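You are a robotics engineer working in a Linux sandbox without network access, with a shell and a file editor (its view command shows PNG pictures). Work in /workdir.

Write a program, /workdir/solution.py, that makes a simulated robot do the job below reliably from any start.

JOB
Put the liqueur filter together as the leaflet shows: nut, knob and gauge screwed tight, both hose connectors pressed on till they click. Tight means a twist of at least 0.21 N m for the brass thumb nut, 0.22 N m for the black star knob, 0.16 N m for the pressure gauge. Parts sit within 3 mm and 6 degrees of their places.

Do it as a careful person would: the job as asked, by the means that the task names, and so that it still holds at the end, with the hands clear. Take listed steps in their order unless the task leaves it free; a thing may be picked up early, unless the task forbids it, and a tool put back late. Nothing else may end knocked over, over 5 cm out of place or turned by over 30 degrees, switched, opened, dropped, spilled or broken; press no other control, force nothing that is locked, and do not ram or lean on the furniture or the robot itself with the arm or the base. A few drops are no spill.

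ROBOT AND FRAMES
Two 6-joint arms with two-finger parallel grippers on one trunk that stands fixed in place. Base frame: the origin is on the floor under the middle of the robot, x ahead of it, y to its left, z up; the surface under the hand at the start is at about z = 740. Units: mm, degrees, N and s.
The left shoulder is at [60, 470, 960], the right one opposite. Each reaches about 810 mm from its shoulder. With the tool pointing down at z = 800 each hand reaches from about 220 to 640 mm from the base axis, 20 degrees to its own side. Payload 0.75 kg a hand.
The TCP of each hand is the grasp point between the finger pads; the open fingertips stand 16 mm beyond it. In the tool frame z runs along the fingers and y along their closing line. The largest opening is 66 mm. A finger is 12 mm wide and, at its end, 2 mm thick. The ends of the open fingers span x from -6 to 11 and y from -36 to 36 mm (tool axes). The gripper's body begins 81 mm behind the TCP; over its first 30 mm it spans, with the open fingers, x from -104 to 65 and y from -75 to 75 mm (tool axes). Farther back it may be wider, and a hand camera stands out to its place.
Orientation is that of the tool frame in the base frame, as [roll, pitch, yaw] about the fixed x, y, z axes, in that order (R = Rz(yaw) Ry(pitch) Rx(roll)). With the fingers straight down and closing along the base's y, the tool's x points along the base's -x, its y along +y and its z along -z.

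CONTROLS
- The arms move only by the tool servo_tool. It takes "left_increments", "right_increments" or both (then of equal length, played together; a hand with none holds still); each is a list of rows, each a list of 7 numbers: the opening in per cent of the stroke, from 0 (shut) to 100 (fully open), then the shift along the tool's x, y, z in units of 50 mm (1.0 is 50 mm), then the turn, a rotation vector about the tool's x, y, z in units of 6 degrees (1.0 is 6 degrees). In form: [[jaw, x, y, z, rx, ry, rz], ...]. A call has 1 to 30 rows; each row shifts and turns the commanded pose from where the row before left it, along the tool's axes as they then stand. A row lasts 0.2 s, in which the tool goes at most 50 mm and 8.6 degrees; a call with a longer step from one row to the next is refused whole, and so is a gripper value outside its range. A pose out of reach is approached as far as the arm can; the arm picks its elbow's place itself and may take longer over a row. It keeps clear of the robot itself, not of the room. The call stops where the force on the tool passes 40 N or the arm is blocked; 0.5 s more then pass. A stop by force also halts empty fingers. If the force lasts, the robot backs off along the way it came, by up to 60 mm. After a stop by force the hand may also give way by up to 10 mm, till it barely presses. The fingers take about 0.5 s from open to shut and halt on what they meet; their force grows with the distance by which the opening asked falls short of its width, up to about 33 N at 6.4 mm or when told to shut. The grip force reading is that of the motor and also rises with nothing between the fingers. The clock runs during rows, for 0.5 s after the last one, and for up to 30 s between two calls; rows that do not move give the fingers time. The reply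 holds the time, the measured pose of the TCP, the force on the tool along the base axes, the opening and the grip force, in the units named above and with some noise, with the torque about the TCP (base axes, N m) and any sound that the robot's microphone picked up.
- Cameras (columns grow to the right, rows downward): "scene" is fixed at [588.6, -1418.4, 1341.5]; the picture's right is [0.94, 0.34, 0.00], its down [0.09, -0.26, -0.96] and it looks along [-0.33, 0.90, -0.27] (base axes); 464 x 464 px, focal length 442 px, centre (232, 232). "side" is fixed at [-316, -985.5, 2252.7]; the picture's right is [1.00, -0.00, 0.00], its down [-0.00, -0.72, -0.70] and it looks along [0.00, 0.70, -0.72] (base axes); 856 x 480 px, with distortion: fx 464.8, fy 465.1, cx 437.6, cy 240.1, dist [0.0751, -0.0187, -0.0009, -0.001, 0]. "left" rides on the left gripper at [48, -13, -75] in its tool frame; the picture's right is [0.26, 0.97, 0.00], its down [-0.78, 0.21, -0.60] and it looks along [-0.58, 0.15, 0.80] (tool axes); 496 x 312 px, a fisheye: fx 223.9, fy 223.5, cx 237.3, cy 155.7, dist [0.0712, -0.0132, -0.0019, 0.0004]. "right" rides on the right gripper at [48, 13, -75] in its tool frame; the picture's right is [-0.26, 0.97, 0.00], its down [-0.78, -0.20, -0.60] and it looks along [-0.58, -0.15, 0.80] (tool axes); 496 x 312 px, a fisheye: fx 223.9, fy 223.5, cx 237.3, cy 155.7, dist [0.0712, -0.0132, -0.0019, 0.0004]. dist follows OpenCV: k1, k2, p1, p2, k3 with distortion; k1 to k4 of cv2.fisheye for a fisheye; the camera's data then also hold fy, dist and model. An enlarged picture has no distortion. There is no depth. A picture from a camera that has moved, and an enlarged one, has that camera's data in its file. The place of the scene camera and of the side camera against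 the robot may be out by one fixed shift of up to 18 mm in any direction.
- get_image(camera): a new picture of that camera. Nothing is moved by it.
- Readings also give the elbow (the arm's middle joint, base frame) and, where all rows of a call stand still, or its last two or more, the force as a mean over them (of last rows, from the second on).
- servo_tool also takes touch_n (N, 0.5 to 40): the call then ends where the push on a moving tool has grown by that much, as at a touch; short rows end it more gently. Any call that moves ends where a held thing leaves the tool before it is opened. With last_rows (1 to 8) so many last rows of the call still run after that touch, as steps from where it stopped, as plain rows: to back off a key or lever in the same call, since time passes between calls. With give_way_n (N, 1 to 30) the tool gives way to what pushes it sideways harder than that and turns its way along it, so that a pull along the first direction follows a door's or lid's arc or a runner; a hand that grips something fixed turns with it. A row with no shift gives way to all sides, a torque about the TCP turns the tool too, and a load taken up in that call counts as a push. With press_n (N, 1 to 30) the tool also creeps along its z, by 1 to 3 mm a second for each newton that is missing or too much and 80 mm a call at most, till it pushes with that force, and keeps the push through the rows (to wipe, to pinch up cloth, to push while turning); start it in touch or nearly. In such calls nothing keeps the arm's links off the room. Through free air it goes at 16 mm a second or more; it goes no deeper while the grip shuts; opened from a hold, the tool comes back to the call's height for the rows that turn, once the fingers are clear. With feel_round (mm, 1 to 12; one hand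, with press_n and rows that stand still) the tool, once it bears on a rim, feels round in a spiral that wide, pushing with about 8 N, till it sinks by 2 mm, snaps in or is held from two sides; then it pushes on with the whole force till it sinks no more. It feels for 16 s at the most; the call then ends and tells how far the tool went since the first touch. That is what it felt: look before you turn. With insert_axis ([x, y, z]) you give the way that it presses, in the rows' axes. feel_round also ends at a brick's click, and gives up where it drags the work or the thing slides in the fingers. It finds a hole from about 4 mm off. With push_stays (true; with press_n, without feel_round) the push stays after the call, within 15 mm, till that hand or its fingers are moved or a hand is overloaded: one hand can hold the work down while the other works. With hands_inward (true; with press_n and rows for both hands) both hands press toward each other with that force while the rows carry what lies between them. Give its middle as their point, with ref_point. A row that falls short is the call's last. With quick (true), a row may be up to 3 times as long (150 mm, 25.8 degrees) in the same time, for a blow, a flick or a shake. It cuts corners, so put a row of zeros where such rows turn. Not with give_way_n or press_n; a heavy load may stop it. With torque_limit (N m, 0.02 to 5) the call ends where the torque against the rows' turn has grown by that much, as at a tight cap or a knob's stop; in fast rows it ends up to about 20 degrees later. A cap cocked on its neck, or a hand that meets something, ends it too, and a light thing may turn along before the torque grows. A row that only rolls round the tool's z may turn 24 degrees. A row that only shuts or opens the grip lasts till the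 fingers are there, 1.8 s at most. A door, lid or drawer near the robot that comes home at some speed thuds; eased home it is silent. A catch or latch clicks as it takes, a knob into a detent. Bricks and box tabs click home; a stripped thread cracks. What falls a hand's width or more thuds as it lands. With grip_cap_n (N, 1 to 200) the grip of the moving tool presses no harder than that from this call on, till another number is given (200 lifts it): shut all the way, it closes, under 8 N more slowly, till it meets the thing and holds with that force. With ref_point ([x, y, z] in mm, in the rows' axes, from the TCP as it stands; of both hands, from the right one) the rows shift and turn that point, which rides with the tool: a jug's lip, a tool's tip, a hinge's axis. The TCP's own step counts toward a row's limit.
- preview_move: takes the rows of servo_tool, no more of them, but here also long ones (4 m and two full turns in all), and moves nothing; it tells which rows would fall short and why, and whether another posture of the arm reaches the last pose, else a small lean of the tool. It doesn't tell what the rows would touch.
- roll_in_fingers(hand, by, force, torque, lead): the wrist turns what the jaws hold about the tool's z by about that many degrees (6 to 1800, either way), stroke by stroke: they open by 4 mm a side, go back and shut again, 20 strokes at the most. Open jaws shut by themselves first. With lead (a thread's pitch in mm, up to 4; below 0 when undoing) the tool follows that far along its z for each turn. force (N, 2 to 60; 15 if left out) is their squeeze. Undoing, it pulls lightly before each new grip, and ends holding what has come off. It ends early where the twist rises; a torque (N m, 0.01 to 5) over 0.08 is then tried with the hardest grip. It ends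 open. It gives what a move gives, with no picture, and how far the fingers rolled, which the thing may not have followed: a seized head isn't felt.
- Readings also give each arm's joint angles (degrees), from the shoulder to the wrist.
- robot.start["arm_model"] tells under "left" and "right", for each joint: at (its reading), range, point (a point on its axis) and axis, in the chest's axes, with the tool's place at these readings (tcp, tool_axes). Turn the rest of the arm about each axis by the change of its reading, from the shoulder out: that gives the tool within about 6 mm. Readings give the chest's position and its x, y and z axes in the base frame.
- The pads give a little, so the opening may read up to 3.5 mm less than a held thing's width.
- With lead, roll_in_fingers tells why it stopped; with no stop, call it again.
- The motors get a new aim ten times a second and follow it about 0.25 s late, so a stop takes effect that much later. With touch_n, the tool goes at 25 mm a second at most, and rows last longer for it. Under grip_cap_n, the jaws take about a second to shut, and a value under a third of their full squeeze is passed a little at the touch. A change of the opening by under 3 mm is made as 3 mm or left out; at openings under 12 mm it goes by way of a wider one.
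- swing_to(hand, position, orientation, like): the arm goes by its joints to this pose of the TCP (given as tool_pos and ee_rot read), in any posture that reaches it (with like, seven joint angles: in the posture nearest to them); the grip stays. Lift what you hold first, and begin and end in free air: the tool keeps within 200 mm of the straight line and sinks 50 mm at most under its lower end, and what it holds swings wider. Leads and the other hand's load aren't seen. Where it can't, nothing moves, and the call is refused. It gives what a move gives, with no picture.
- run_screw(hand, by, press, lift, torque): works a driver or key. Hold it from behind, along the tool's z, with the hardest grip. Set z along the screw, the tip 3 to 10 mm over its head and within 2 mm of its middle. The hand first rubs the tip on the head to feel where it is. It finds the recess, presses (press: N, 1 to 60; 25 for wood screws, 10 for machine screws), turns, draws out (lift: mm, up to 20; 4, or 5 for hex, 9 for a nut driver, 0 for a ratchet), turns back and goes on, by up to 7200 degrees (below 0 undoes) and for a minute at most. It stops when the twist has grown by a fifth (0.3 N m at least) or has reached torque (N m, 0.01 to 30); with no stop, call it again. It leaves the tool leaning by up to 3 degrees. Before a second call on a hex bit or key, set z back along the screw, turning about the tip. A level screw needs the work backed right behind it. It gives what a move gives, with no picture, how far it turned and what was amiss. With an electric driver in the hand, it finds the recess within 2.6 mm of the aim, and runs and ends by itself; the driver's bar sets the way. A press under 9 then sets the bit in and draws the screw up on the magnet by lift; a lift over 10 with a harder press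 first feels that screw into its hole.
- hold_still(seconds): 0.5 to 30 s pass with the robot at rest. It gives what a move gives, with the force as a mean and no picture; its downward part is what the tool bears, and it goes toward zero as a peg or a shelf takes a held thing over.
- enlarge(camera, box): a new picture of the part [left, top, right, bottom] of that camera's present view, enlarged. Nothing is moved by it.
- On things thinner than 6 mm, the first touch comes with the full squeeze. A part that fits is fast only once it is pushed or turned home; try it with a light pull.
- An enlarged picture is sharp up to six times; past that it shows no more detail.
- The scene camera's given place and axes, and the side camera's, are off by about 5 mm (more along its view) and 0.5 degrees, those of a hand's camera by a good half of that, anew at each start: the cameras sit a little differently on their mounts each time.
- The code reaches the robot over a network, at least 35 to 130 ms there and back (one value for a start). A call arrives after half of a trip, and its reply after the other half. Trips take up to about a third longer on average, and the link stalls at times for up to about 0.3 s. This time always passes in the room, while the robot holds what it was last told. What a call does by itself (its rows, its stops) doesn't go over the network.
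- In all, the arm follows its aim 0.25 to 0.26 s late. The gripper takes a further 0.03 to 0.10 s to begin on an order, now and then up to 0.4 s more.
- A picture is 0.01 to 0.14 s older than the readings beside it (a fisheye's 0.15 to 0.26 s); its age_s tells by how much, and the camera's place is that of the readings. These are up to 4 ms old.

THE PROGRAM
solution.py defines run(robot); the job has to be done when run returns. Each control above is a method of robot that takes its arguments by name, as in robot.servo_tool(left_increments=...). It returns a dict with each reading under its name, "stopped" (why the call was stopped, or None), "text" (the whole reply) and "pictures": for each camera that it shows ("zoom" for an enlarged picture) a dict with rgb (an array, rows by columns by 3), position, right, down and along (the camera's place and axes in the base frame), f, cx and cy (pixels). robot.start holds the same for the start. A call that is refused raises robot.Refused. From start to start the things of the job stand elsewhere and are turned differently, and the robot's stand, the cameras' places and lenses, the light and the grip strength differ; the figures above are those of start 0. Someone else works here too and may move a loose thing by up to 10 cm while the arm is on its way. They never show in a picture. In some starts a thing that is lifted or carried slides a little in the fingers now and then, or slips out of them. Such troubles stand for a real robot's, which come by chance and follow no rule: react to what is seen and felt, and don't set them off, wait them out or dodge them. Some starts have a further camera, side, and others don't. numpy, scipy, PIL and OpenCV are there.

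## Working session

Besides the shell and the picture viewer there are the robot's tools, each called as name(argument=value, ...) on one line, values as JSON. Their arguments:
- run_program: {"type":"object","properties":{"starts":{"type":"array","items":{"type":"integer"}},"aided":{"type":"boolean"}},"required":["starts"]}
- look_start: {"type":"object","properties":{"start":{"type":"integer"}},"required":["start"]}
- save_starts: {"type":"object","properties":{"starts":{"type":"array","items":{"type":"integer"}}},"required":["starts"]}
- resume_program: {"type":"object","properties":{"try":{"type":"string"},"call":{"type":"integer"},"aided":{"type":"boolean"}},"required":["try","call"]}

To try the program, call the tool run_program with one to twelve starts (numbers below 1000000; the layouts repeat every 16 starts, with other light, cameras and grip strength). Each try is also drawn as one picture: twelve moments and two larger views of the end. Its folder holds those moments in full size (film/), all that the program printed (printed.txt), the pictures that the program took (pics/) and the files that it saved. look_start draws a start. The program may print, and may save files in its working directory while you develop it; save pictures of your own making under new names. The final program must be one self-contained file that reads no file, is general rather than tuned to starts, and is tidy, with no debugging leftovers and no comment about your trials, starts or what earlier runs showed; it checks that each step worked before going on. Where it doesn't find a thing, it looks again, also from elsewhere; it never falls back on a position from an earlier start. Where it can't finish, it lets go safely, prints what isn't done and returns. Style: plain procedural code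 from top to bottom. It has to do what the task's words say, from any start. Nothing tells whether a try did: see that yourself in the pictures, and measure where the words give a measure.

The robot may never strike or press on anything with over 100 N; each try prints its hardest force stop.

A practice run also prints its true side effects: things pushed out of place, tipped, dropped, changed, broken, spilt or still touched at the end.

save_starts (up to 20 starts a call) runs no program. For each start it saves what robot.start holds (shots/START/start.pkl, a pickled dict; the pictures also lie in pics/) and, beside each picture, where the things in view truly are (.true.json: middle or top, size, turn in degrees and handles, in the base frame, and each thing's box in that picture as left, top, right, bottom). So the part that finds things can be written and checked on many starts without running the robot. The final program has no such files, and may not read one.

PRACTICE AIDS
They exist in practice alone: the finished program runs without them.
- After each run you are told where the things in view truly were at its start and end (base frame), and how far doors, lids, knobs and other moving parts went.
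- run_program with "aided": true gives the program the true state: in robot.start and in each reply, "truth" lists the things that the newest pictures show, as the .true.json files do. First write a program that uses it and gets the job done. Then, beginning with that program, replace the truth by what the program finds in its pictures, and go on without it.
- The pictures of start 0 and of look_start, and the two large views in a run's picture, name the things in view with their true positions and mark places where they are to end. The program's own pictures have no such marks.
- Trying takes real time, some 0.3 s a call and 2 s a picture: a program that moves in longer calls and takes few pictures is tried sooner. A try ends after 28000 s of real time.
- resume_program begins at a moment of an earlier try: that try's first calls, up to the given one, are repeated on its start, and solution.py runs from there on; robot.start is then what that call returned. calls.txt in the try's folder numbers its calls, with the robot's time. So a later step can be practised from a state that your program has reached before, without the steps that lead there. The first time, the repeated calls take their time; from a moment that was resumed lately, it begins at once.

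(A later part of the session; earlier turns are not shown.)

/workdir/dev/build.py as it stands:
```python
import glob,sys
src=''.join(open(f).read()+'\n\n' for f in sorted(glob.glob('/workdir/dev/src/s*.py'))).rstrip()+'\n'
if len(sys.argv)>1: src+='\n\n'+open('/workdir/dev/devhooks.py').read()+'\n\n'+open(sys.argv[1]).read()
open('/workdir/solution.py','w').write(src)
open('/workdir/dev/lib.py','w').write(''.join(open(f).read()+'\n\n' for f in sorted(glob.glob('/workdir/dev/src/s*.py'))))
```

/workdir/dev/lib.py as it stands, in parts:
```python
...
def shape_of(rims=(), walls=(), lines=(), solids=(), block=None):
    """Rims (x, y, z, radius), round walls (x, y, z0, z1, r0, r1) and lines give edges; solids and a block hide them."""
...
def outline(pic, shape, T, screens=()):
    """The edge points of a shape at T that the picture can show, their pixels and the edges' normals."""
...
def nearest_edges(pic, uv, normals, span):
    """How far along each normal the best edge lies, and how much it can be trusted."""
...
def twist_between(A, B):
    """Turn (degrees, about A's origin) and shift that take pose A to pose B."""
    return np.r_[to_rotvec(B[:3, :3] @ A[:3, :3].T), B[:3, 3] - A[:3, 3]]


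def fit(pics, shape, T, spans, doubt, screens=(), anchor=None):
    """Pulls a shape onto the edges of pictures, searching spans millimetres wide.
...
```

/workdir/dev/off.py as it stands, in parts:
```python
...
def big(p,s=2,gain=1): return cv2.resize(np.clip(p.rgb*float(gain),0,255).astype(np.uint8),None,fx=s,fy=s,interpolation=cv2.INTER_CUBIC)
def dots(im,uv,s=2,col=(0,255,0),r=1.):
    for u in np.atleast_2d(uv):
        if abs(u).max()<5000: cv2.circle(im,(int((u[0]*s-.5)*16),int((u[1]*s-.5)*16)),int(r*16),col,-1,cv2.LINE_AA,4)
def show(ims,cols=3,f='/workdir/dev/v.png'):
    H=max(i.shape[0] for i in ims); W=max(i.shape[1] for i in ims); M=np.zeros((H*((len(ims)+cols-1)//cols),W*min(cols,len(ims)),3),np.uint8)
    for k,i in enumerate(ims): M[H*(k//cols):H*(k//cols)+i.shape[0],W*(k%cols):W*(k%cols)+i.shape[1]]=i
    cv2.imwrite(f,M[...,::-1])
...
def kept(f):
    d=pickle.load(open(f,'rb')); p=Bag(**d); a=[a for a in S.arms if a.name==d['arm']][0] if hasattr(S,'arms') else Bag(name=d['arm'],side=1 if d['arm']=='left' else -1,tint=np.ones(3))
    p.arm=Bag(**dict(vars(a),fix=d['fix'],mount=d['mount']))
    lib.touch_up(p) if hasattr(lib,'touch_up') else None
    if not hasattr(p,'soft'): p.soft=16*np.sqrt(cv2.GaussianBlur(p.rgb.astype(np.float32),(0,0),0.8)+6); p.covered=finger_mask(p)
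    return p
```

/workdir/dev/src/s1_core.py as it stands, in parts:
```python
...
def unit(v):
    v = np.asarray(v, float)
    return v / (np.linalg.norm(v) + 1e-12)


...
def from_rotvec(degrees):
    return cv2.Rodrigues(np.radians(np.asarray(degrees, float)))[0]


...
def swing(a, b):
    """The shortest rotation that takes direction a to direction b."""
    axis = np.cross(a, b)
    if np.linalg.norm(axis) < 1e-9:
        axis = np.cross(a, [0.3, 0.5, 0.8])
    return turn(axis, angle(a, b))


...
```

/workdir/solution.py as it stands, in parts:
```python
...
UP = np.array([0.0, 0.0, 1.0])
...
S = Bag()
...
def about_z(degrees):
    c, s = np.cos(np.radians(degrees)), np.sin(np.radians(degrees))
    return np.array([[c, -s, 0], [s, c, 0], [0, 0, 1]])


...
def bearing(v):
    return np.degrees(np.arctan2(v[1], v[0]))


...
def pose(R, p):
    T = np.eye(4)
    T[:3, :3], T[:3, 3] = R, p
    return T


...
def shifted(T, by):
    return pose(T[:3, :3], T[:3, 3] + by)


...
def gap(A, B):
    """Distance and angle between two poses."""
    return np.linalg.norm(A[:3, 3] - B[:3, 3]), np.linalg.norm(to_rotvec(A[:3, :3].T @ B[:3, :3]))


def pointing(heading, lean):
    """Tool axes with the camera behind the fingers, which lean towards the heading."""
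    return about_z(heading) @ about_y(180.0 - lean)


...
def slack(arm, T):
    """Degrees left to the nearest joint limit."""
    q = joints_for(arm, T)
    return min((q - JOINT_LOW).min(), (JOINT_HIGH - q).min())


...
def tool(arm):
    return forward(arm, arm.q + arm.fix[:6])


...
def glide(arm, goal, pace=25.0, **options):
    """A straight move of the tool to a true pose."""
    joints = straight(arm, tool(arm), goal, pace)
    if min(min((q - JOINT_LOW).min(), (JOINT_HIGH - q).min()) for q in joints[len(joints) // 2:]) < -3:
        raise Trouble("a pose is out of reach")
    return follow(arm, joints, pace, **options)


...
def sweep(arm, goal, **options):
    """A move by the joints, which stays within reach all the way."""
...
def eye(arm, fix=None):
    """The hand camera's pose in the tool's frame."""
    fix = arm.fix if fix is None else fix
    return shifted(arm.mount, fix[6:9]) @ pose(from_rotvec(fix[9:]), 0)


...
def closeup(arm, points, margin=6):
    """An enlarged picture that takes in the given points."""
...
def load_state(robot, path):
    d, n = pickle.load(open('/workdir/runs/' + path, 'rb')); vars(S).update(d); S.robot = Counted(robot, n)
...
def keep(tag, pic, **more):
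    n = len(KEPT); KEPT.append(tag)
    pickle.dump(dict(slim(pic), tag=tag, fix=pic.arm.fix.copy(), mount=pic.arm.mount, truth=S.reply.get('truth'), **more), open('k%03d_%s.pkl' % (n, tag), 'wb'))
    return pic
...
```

View /workdir/dev/v.png

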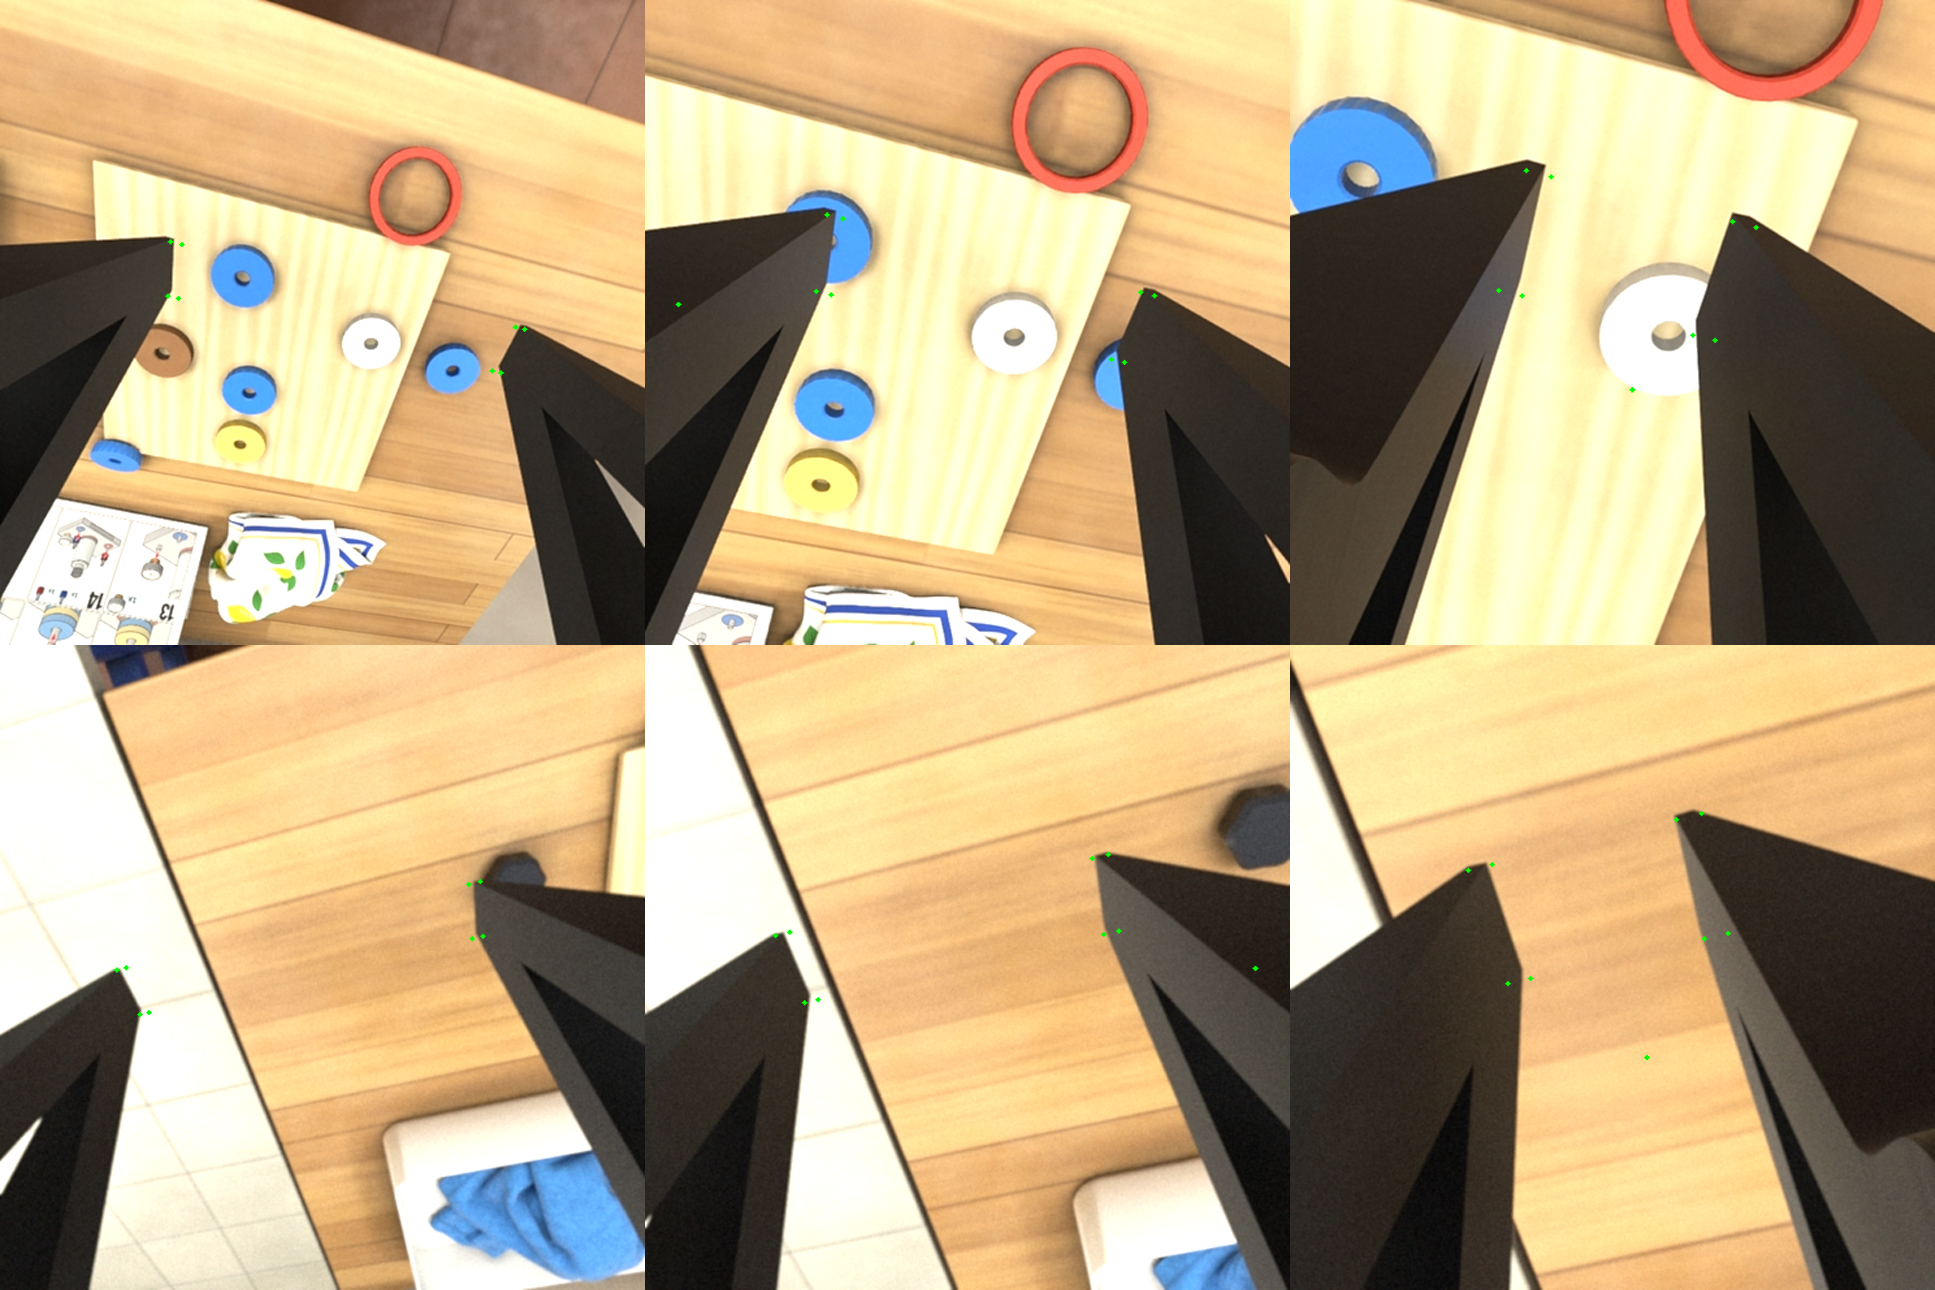

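```bash
cd /workdir && cat > dev/t_common.py <<'EOF'
def travel(arm,T,**o):
    here=tool(arm)
    if here[2,3]<940 and gap(here,T)[0]>60: glide(arm,shifted(here,UP*(950-here[2,3])),40,rest=0)
    if T[2,3]<940 and gap(here,T)[0]>60:
        sweep(arm,shifted(T,UP*(950-T[2,3])),rest=0); return glide(arm,T,35,**o)
    return sweep(arm,T,**o)
def park(arm): travel(arm,pose(pointing(0,0),[300,arm.side*400,1020]))
def t0(name,k=0): return np.array([t for t in S.truth0 if t['name']==name][k]['centre'])
def at(arm,p,lean,local=(2,0,11),dh=0,roll=0):
    R=pointing(bearing(p-arm.shoulder)+dh,lean)@about_z(roll); return pose(R,p-R@local)
def ball(p,r): return p+r*np.r_[np.eye(3),-np.eye(3)]
EOF
cat > dev/t_e2.py <<'EOF'
def run(robot):
    load_state(robot,'007_start0/state_cal.pkl'); L,R=S.arms
    for arm,names in ((R,['black star knob','brass thumb nut','red hose connector','pressure gauge','blue hose connector','clear filter bell']),(L,['red seal ring','white filter pad','blue spacer disc'])):
        for n in names:
            p=t0(n,2 if 'spacer' in n else 0); big='bell' in n
            for lean,dh in ((0,0),(38,-20*arm.side)):
                for extra in (0,8,16,24,32):
                    T=at(arm,p,lean+extra,(8,0,130 if big else 75),dh)
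                    if slack(arm,T)>1: break
                else: continue
                travel(arm,T,rest=3); keep(n.split()[0]+n.split()[-1],closeup(arm,ball(p,75 if big else 36)),p=p)
        park(arm)
EOF
cat dev/t_common.py dev/t_e2.py > /tmp/t.py; python3 dev/build.py /tmp/t.py
cat > dev/mk.sh <<'EOF'
#!/bin/bash
cd /workdir; cat dev/t_common.py $1 > /tmp/t.py; python3 dev/build.py /tmp/t.py; python3 -m py_compile solution.py
EOF
chmod +x dev/mk.sh
```

```text
(no output)
```

resume_program(try="007_start0", call=66, aided=true)

```text
start 0: the program crashed; ended at 164 s after 42 calls; force stops 0; side effects: none; picture: runs/008_start0/film.png
truly, at the start (base frame, mm): filter base middle [442.0, 110.0, 819.0], turned -10.0 degrees; red seal ring middle [324.0, 448.0, 748.0], turned 87.0 degrees; blue spacer disc middle [445.0, 523.0, 745.0], turned 116.0 degrees; brown filter pad middle [481.0, 295.0, 754.0], turned -132.0 degrees; blue spacer disc middle [609.0, 257.0, 752.0], turned -98.0 degrees; yellow filter pad middle [560.0, 365.0, 754.0], turned -90.0 degrees; blue spacer disc middle [502.0, 365.0, 754.0], turned -94.0 degrees; white filter pad middle [432.0, 449.0, 754.0], turned -176.0 degrees; blue spacer disc middle [404.0, 347.0, 754.0], turned 118.0 degrees; clear filter bell middle [553.0, -46.0, 804.0], turned 84.0 degrees; brass thumb nut middle [345.0, -177.0, 752.0], turned -72.0 degrees; black star knob middle [415.0, -275.0, 750.0], turned -96.0 degrees; pressure gauge middle [462.0, -86.0, 765.0], turned -40.0 degrees; red hose connector middle [415.0, -155.0, 760.0], turned 19.0 degrees; blue hose connector middle [558.0, -124.0, 760.0], turned -167.0 degrees; fittings board middle [478.0, -125.0, 749.0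], turned -90.0 degrees
truly, at the end (base frame, mm): filter base middle [442.0, 110.0, 819.0], turned -10.0 degrees; red seal ring middle [324.0, 448.0, 748.0], turned 87.0 degrees; blue spacer disc middle [445.0, 523.0, 745.0], turned 116.0 degrees; brown filter pad middle [481.0, 295.0, 754.0], turned -132.0 degrees; blue spacer disc middle [609.0, 257.0, 752.0], turned -98.0 degrees; yellow filter pad middle [560.0, 365.0, 754.0], turned -90.0 degrees; blue spacer disc middle [502.0, 365.0, 754.0], turned -94.0 degrees; white filter pad middle [432.0, 449.0, 754.0], turned -176.0 degrees; blue spacer disc middle [404.0, 347.0, 754.0], turned 118.0 degrees; clear filter bell middle [553.0, -46.0, 804.0], turned 84.0 degrees; brass thumb nut middle [345.0, -177.0, 752.0], turned -72.0 degrees; black star knob middle [415.0, -275.0, 750.0], turned -96.0 degrees; pressure gauge middle [462.0, -86.0, 765.0], turned -40.0 degrees; red hose connector middle [415.0, -155.0, 760.0], turned 19.0 degrees; blue hose connector middle [558.0, -124.0, 760.0], turned -167.0 degrees; disc board middle [478.0, 365.0, 744.0], turned -90.0 degrees
Traceback (most recent call last):
  File "solution.py", line 732, in run
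    travel(arm,T,rest=3); keep(n.split()[0]+n.split()[-1],closeup(arm,ball(p,75 if big else 36)),p=p)
    ~~~~~~^^^^^^^^^^^^^^
  File "solution.py", line 715, in travel
    sweep(arm,shifted(T,UP*(950-T[2,3])),rest=0); return glide(arm,T,35,**o)
                                                         ~~~~~^^^^^^^^^^^^^^
  File "solution.py", line 258, in glide
    raise Trouble("a pose is out of reach")
<run_path>.Trouble: a pose is out of reach
```

```bash
cd /workdir && ls runs/008_start0 && cd dev && cat > b2.py <<'EOF'
from off import *
import glob
fs=sorted(glob.glob(sys.argv[1])); cols=int(sys.argv[2]) if len(sys.argv)>2 else 4; sc=float(sys.argv[3]) if len(sys.argv)>3 else 1
ims=[]
for f in fs:
    p=kept(f); im=big(p,sc,1.2); cv2.putText(im,f.split('/')[-1][:-4],(4,14),0,.5,(255,0,255),1); ims.append(im)
show(ims,cols)
EOF
python3 b2.py '/workdir/runs/008_start0/k*.pkl' 4 0.95
```

```text
calls.txt
film
film.png
k000_blackknob.pkl
k001_blackknob.pkl
k002_brassnut.pkl
k003_brassnut.pkl
k004_redconnector.pkl
k005_redconnector.pkl
k006_pressuregauge.pkl
k007_pressuregauge.pkl
k008_blueconnector.pkl
k009_blueconnector.pkl
k010_clearbell.pkl
k011_clearbell.pkl
k012_redring.pkl
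pics
printed.txt
solution.py
```

View /workdir/dev/v.png

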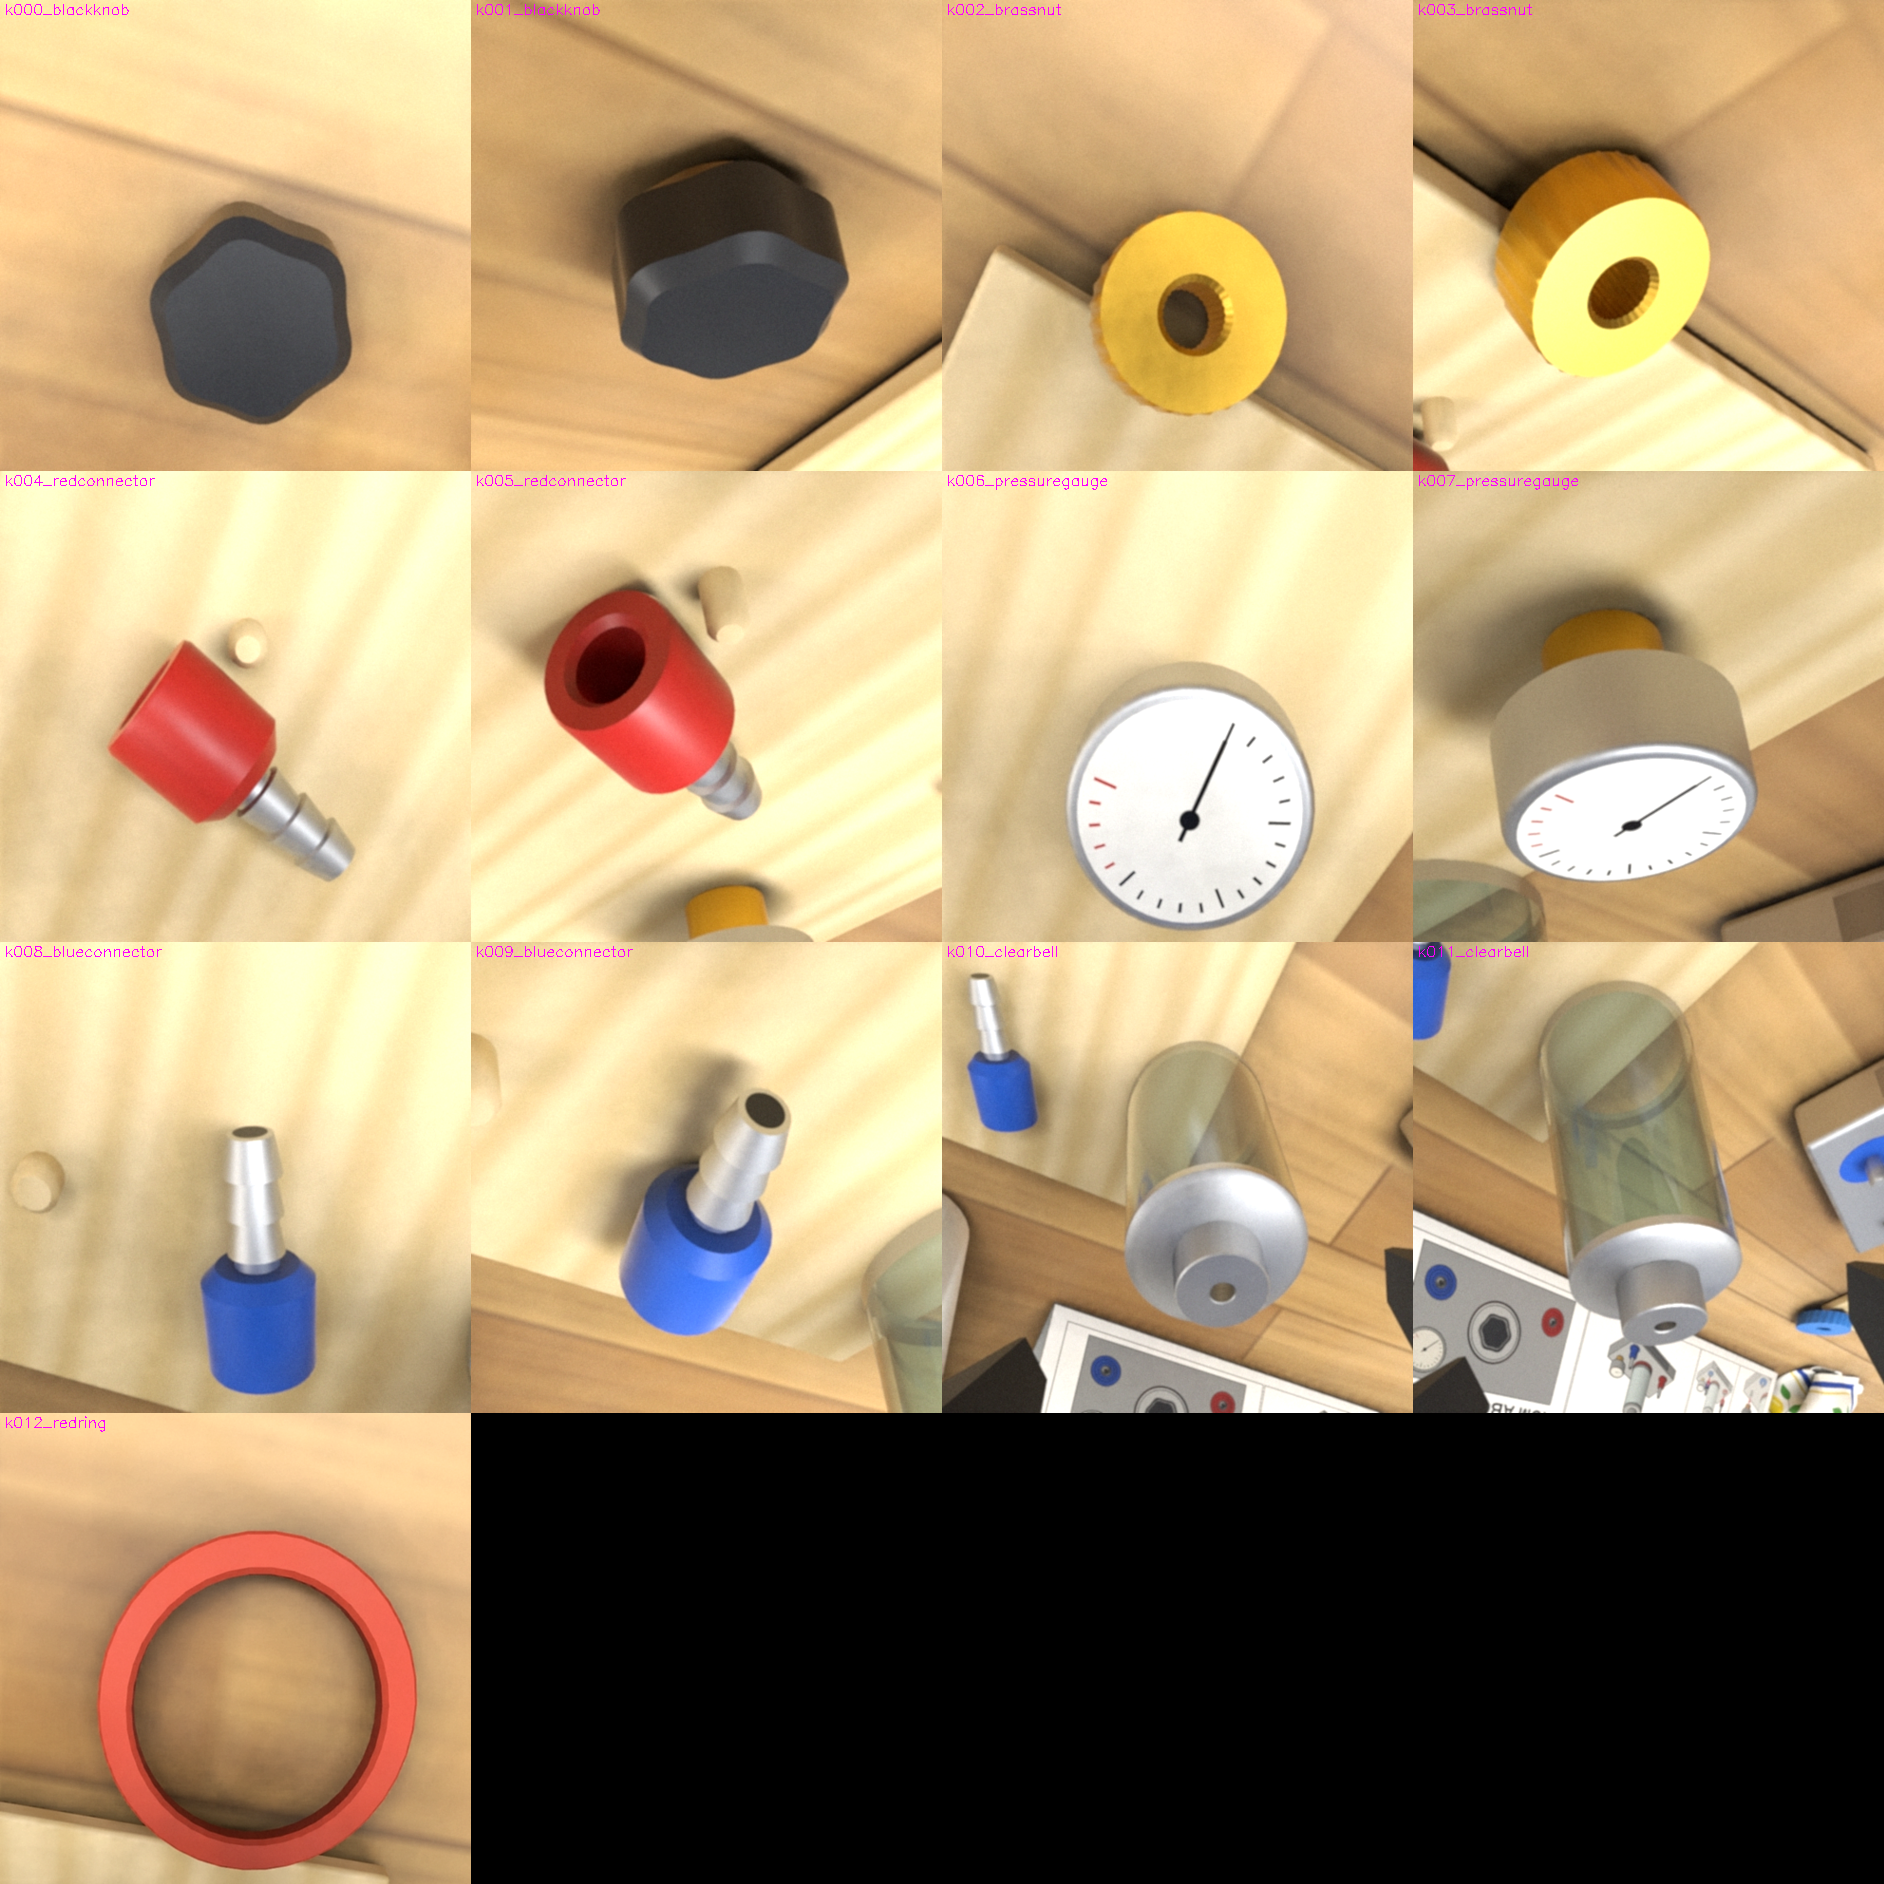

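```bash
cd /workdir/dev && cat > dims.py <<'EOF'
from off import *
import glob
from scipy.optimize import least_squares
from scipy.spatial import cKDTree
def lathe(rims=(),walls=(),solids=()):
    return shape_of([(0,0,z,r) for z,r in rims],[(0,0,*w) for w in walls],(),[(0,0,*s) for s in solids])
def lobes(sh,z,r,a):
    t=np.linspace(0,2*np.pi,60,endpoint=False); q=r+a*np.cos(6*t); P=np.c_[q*np.cos(t),q*np.sin(t),0*t+z]
    D=np.roll(P,-1,0)-np.roll(P,1,0); sh.points=np.vstack([sh.points,P]); sh.tangents=np.vstack([sh.tangents,D/np.linalg.norm(D,axis=1)[:,None]]); return sh
def knob(r=17.7,a=1.,z0=5,z1=18.5,r2=15.3):
    sh=lathe(solids=[(z0,z1,r-a),(z1,21,r2-a)]); lobes(sh,z0,r,a); lobes(sh,z1,r,a); lobes(sh,21,r2,a*.85); return sh
def nut(r=15.8,rt=15.2,h=6.2,h2=5,z2=12): return lathe([(13,rt),(13,h),(z2,h2),(.7,r)],[(1,12,r,r)],[(0,11.5,r-.2)])
def gauge(r=20,z0=15,rf=18,rs=10,z1=31): return lathe([(32,rf),(z1,r-.2),(z0,r),(0,rs)],[(z0,30,r,r),(0,z0,rs,rs)],[(z0,z1,r),(0,z0,rs)])
def conn(r=11,z1=20,z2=23,r2=7,rb=4.6,rs=7,rt=3.8): return lathe([(0,r),(0,rs),(z2,r2),(45,rt)],[(0,z1,r,r),(z1,z2,r,r2),(z2+2,44,rb,rb)],[(0,z1,r),(z1,z2,r2),(z2,45,rt)])
def bell(r=28.5,z1=88,rn=14,z2=97,h=3.5,rg=28): return lathe([(111,rn),(111,h),(z2,rn),(z1,r),(0,rg)],[(z2,111,rn,rn),(0,z1,rg,rg)],[(z2-6,111,rn),(0,z1+2,rg)])
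def ring(r=30,ri=24.3): return lathe([(7.5,r),(8,ri+.5),(.5,ri)])
def solve(fs,fn,x0,T,spans=(3,2,1,.7,.7)):
    pics=[kept(f) for f in fs]; names=list(x0); x=np.array([x0[n] for n in names],float); xs=x.copy()
    Ts=[fit([p],fn(**x0),T,(8,6,4,3,2),(6,6,20,8,8,8)).T for p in pics] if 0 else None
    T=fit(pics,fn(**x0),T,(10,8,6,4,3,2),(8,8,30,10,10,5)).T
    Ts=[T.copy() for p in pics]
    for span in spans:
        sh=fn(**dict(zip(names,x))); E=[]
        for p,T in zip(pics,Ts):
            P,uv,n=outline(p,sh,T); sc=p.f/np.linalg.norm(T[:3,3]-p.T[:3,3]); o,tr=nearest_edges(p,uv,n,max(span*sc,2)); E.append(((uv+o[:,None]*n)[tr>.3],n[tr>.3],sc))
        def mv(T,d): return pose(from_rotvec(d[:3])@T[:3,:3],T[:3,3]+d[3:])
        def res(v):
            sh=fn(**dict(zip(names,v[:len(x)]))); out=[(v[:len(x)]-xs)*.05]; NT=[]
            for k,(p,T,(e,n0,sc)) in enumerate(zip(pics,Ts,E)):
                T=mv(T,v[len(x)+6*k:][:6]); NT.append(T); P,uv,n=outline(p,sh,T); _,i=cKDTree(np.c_[uv,abs(n)*15]).query(np.c_[e,abs(n0)*15]); out.append(((e-uv[i])*n[i]).sum(1)/sc)
            out.append(twist_between(NT[0],NT[-1])*[1,1,1,.4,.4,.4]); out.append(v[len(x):]*.01)
            return np.concatenate(out)
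        def jac(v):
            r0=res(v); return np.clip(np.array([(res(v+.02*e)-r0)/.02 for e in np.eye(len(v))]).T,-3,3)
        v=least_squares(res,np.r_[x,np.zeros(6*len(pics))],jac,loss='cauchy',f_scale=.25*span,max_nfev=6).x
        x=v[:len(x)]; Ts=[mv(T,v[len(x)+6*k:][:6]) for k,T in enumerate(Ts)]
    print(fn.__name__,dict(zip(names,x.round(1).tolist())),Ts[0][:3,3],Ts[0][:3,2],twist_between(Ts[0],Ts[-1]))
    ims=[]
    for p,T in zip(pics,Ts):
        im=big(p,.95,1.2); dots(im,outline(p,fn(**dict(zip(names,x))),T)[1],.95,r=1.2); ims.append(im)
    return ims
if __name__=='__main__':
    import inspect
    D=lambda f:{k:v.default for k,v in inspect.signature(f).parameters.items()}
    F=lambda *k:[glob.glob('/workdir/runs/008_start0/k%03d*'%i)[0] for i in k]
    o=np.array([6,-2,0]); ims=[]
    def P(c,h,ax=UP,yaw=0): R=swing(UP,ax)@about_z(yaw); return pose(R,np.array(c)+o-R[:,2]*h/2)
    H=lambda a:np.array([np.cos(np.radians(a)),np.sin(np.radians(a)),0])
    ims+=solve(F(0,1),knob,D(knob),P([415,-275,750.5],21,yaw=-96))
    ims+=solve(F(2,3),nut,D(nut),P([345,-177,752],13,unit([-.45,0,1])))
    ims+=solve(F(4,5),conn,D(conn),P([415,-155,760],45,H(19)))
    ims+=solve(F(6,7),gauge,D(gauge),P([462,-86,765],32))
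    ims+=solve(F(8,9),conn,D(conn),P([558,-124,760],45,H(-167)))
    ims+=solve(F(10,11),bell,D(bell),P([553,-46,804.5],111))
    show(ims,4)
EOF
python3 dims.py
```

```text
knob {'r': 19.0, 'a': 1.0, 'z0': 5.2, 'z1': 17.8, 'r2': 15.9} [ 426.26 -271.06  738.41] [-0.18 -0.03  0.98] [-1.63 10.15  0.02  0.05  1.85 -0.48]
nut {'r': 16.0, 'rt': 15.7, 'h': 6.4, 'h2': 5.3, 'z2': 11.9} [ 354.25 -173.24  747.26] [-0.43 -0.01  0.9 ] [-0.64 -0.07  0.14  0.83 -1.29 -0.02]
conn {'r': 10.0, 'z1': 21.9, 'z2': 23.9, 'r2': 7.1, 'rb': 5.5, 'rs': 6.7, 'rt': 3.8} [ 402.27 -163.5   759.87] [ 0.97  0.25 -0.06] [ 0.01 -0.01  0.07 -1.74  0.67  0.32]
gauge {'r': 20.1, 'z0': 15.4, 'rf': 18.1, 'rs': 10.0, 'z1': 31.2} [468.33 -82.27 749.04] [0.01 0.   1.  ] [ 0.17 -0.57 -0.    0.39 -0.42  0.71]
conn {'r': 10.7, 'z1': 18.4, 'z2': 24.2, 'r2': 5.4, 'rb': 4.9, 'rs': 7.0, 'rt': 2.8} [ 584.14 -111.73  761.93] [-0.92 -0.4   0.03] [-0.01  0.03  0.89 -3.15 -3.22  1.53]
bell {'r': 28.7, 'z1': 90.7, 'rn': 14.0, 'z2': 95.9, 'h': 3.5, 'rg': 28.6} [558.73 -41.8  749.87] [ 0. -0.  1.] [ 0.08 -0.19  0.01  0.22 -1.07 -0.17]
```

View /workdir/dev/v.png

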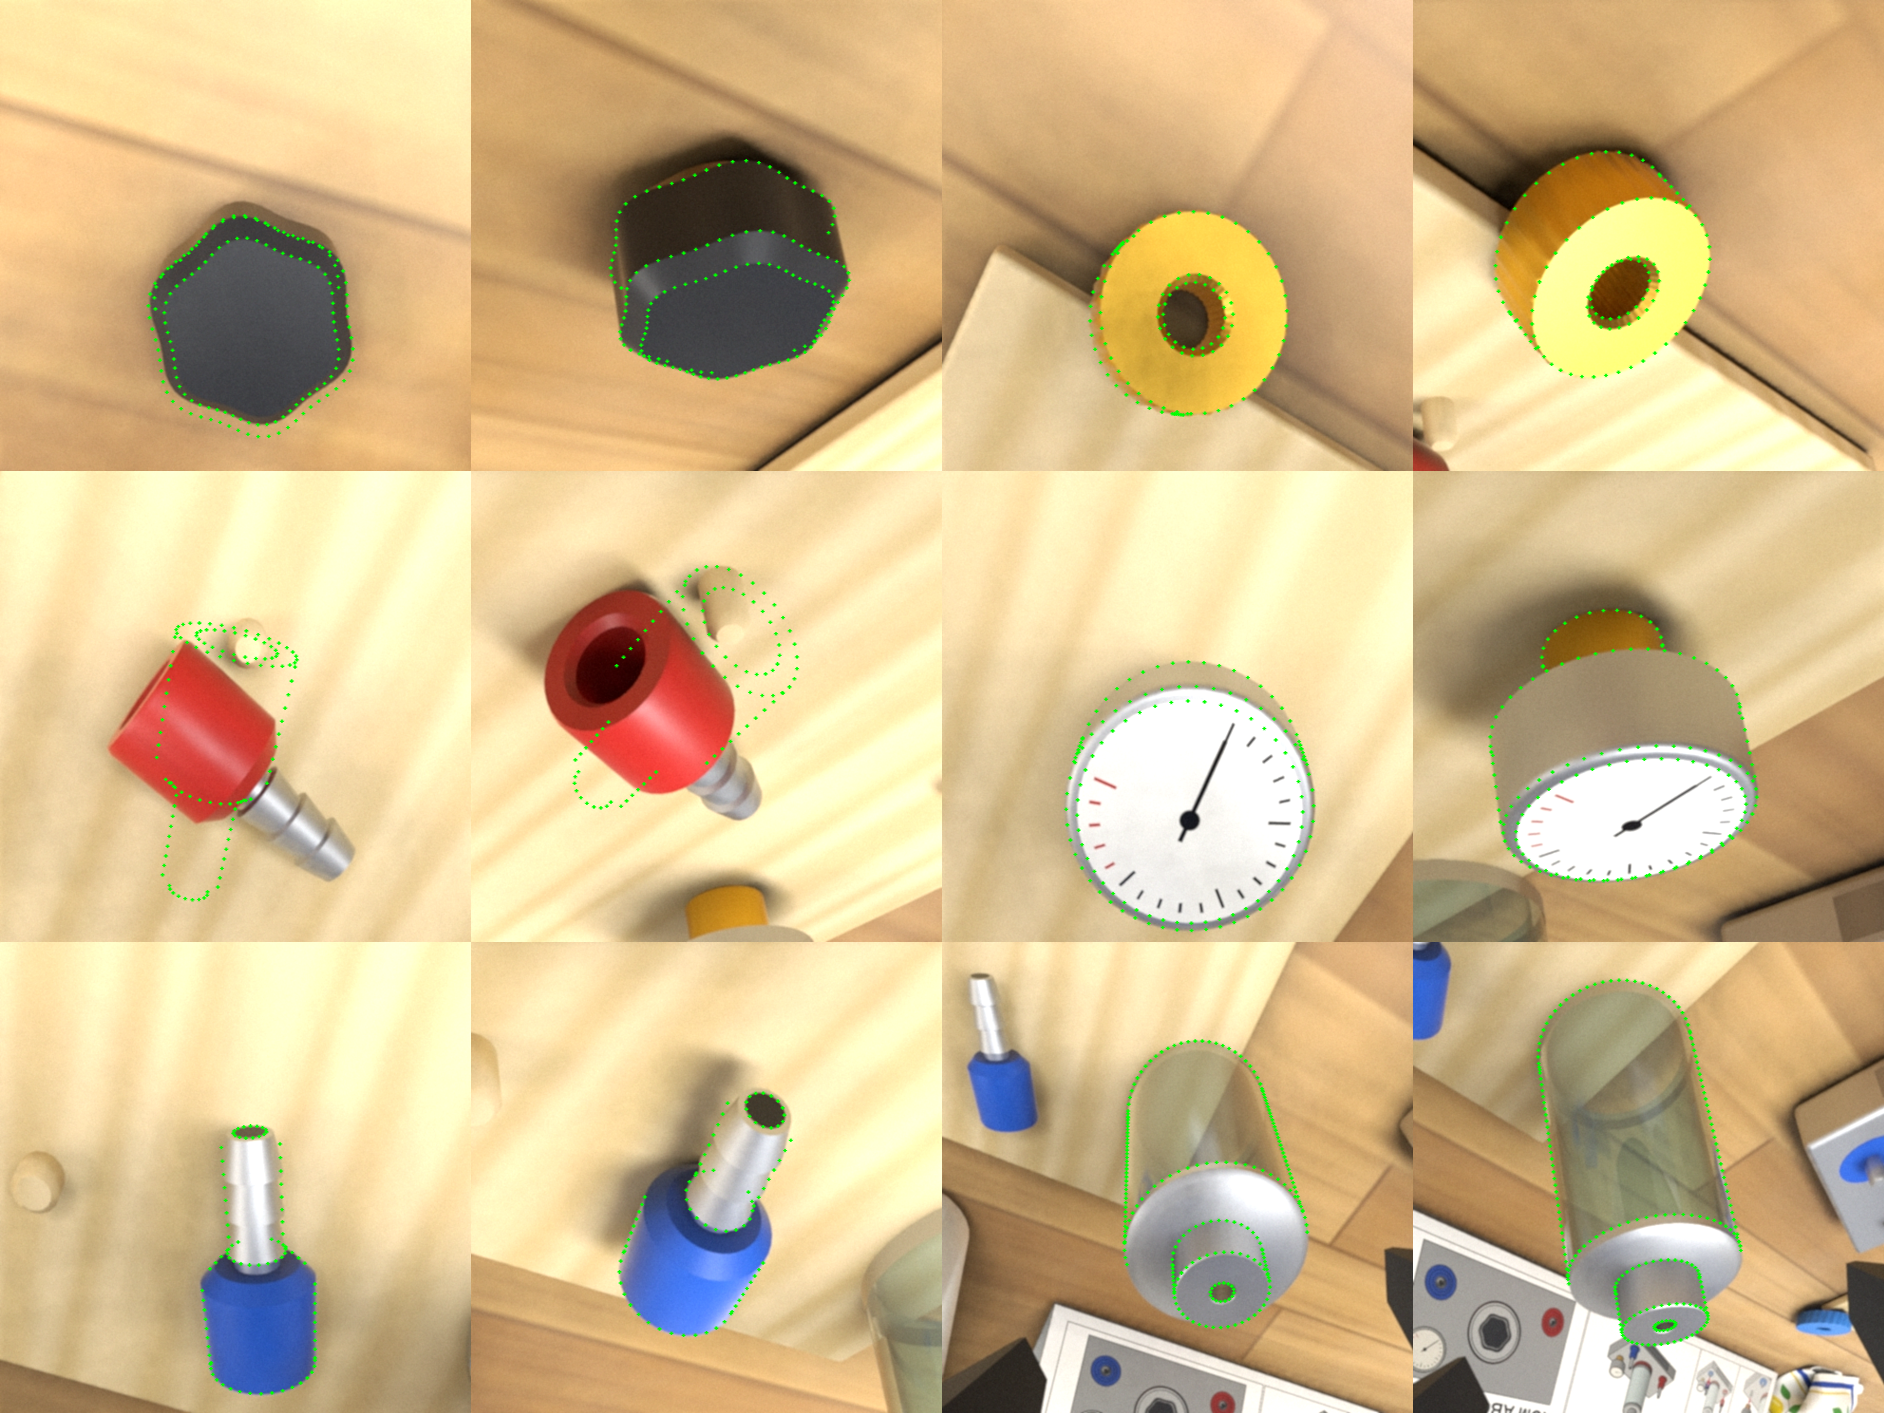

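```bash
cd /workdir/dev && cat > b3.py <<'EOF'
from dims import *
import inspect
D=lambda f:{k:v.default for k,v in inspect.signature(f).parameters.items()}
F=lambda *k:[glob.glob('/workdir/runs/008_start0/k%03d*'%i)[0] for i in k]
o=np.array([6,4,0]); ims=[]
def P(c,h,ax=UP,yaw=0): R=swing(UP,ax)@about_z(yaw); return pose(R,np.array(c)+o-R[:,2]*h/2)
H=lambda a:np.array([np.cos(np.radians(a)),np.sin(np.radians(a)),0])
def conn(r=11,z1=19,z2=23,r2=7.5,rb=5,rb2=3.9,rs=7,rt=2.8,za=30,zb=37.5): return lathe([(0,r),(0,rs),(z2,r2),(45,rt)],[(0,z1,r,r),(z1,z2,r,r2),(z2+2,za,rb,rb2),(za,zb,rb,rb2),(zb,45,rb,rb2)],[(0,z1,r),(z1,z2,r2),(z2,45,rb2)])
ims+=solve(F(0,1),knob,dict(D(knob),r=18.5,r2=15.7,z1=18),P([415,-275,750.5],21,yaw=-96),(1.5,1,.7,.7))
ims+=solve(F(4,5),conn,D(conn),P([415,-155,760],45,H(58)))
ims+=solve(F(8,9),conn,D(conn),P([558,-124,760],45,H(-157)),(2,1,.7,.7))
ims+=solve(F(12),ring,dict(ri=24.3),P([324,444,748],8,unit([-.15,0,1])))
show(ims,4)
EOF
python3 b3.py
```

```text
knob {'r': 18.3, 'a': 0.9, 'z0': 5.7, 'z1': 17.9, 'r2': 15.5} [ 421.33 -272.    740.52] [-0.  0.  1.] [ 0.01 -0.05 -0.03  1.38 -0.33  0.27]
conn {'r': 10.9, 'z1': 19.0, 'z2': 22.1, 'r2': 7.9, 'rb': 5.6, 'rb2': 4.1, 'rs': 7.2, 'rt': 4.2, 'za': 49.0, 'zb': -22.2} [ 415.72 -173.76  761.34] [0.23 0.97 0.02] [ 1.26 -0.02  0.92  0.58 -0.93 -0.47]
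conn {'r': 10.8, 'z1': 18.6, 'z2': 21.7, 'r2': 8.0, 'rb': 5.6, 'rb2': 4.1, 'rs': 7.0, 'rt': 2.9, 'za': 30.6, 'zb': 36.4} [ 584.74 -111.47  761.25] [-0.92 -0.4  -0.  ] [-0.    0.01  0.02 -0.85 -0.9   0.3 ]
ring {'ri': 23.9} [327.78 452.55 745.77] [-0.18  0.05  0.98] [0. 0. 0. 0. 0. 0.]
```

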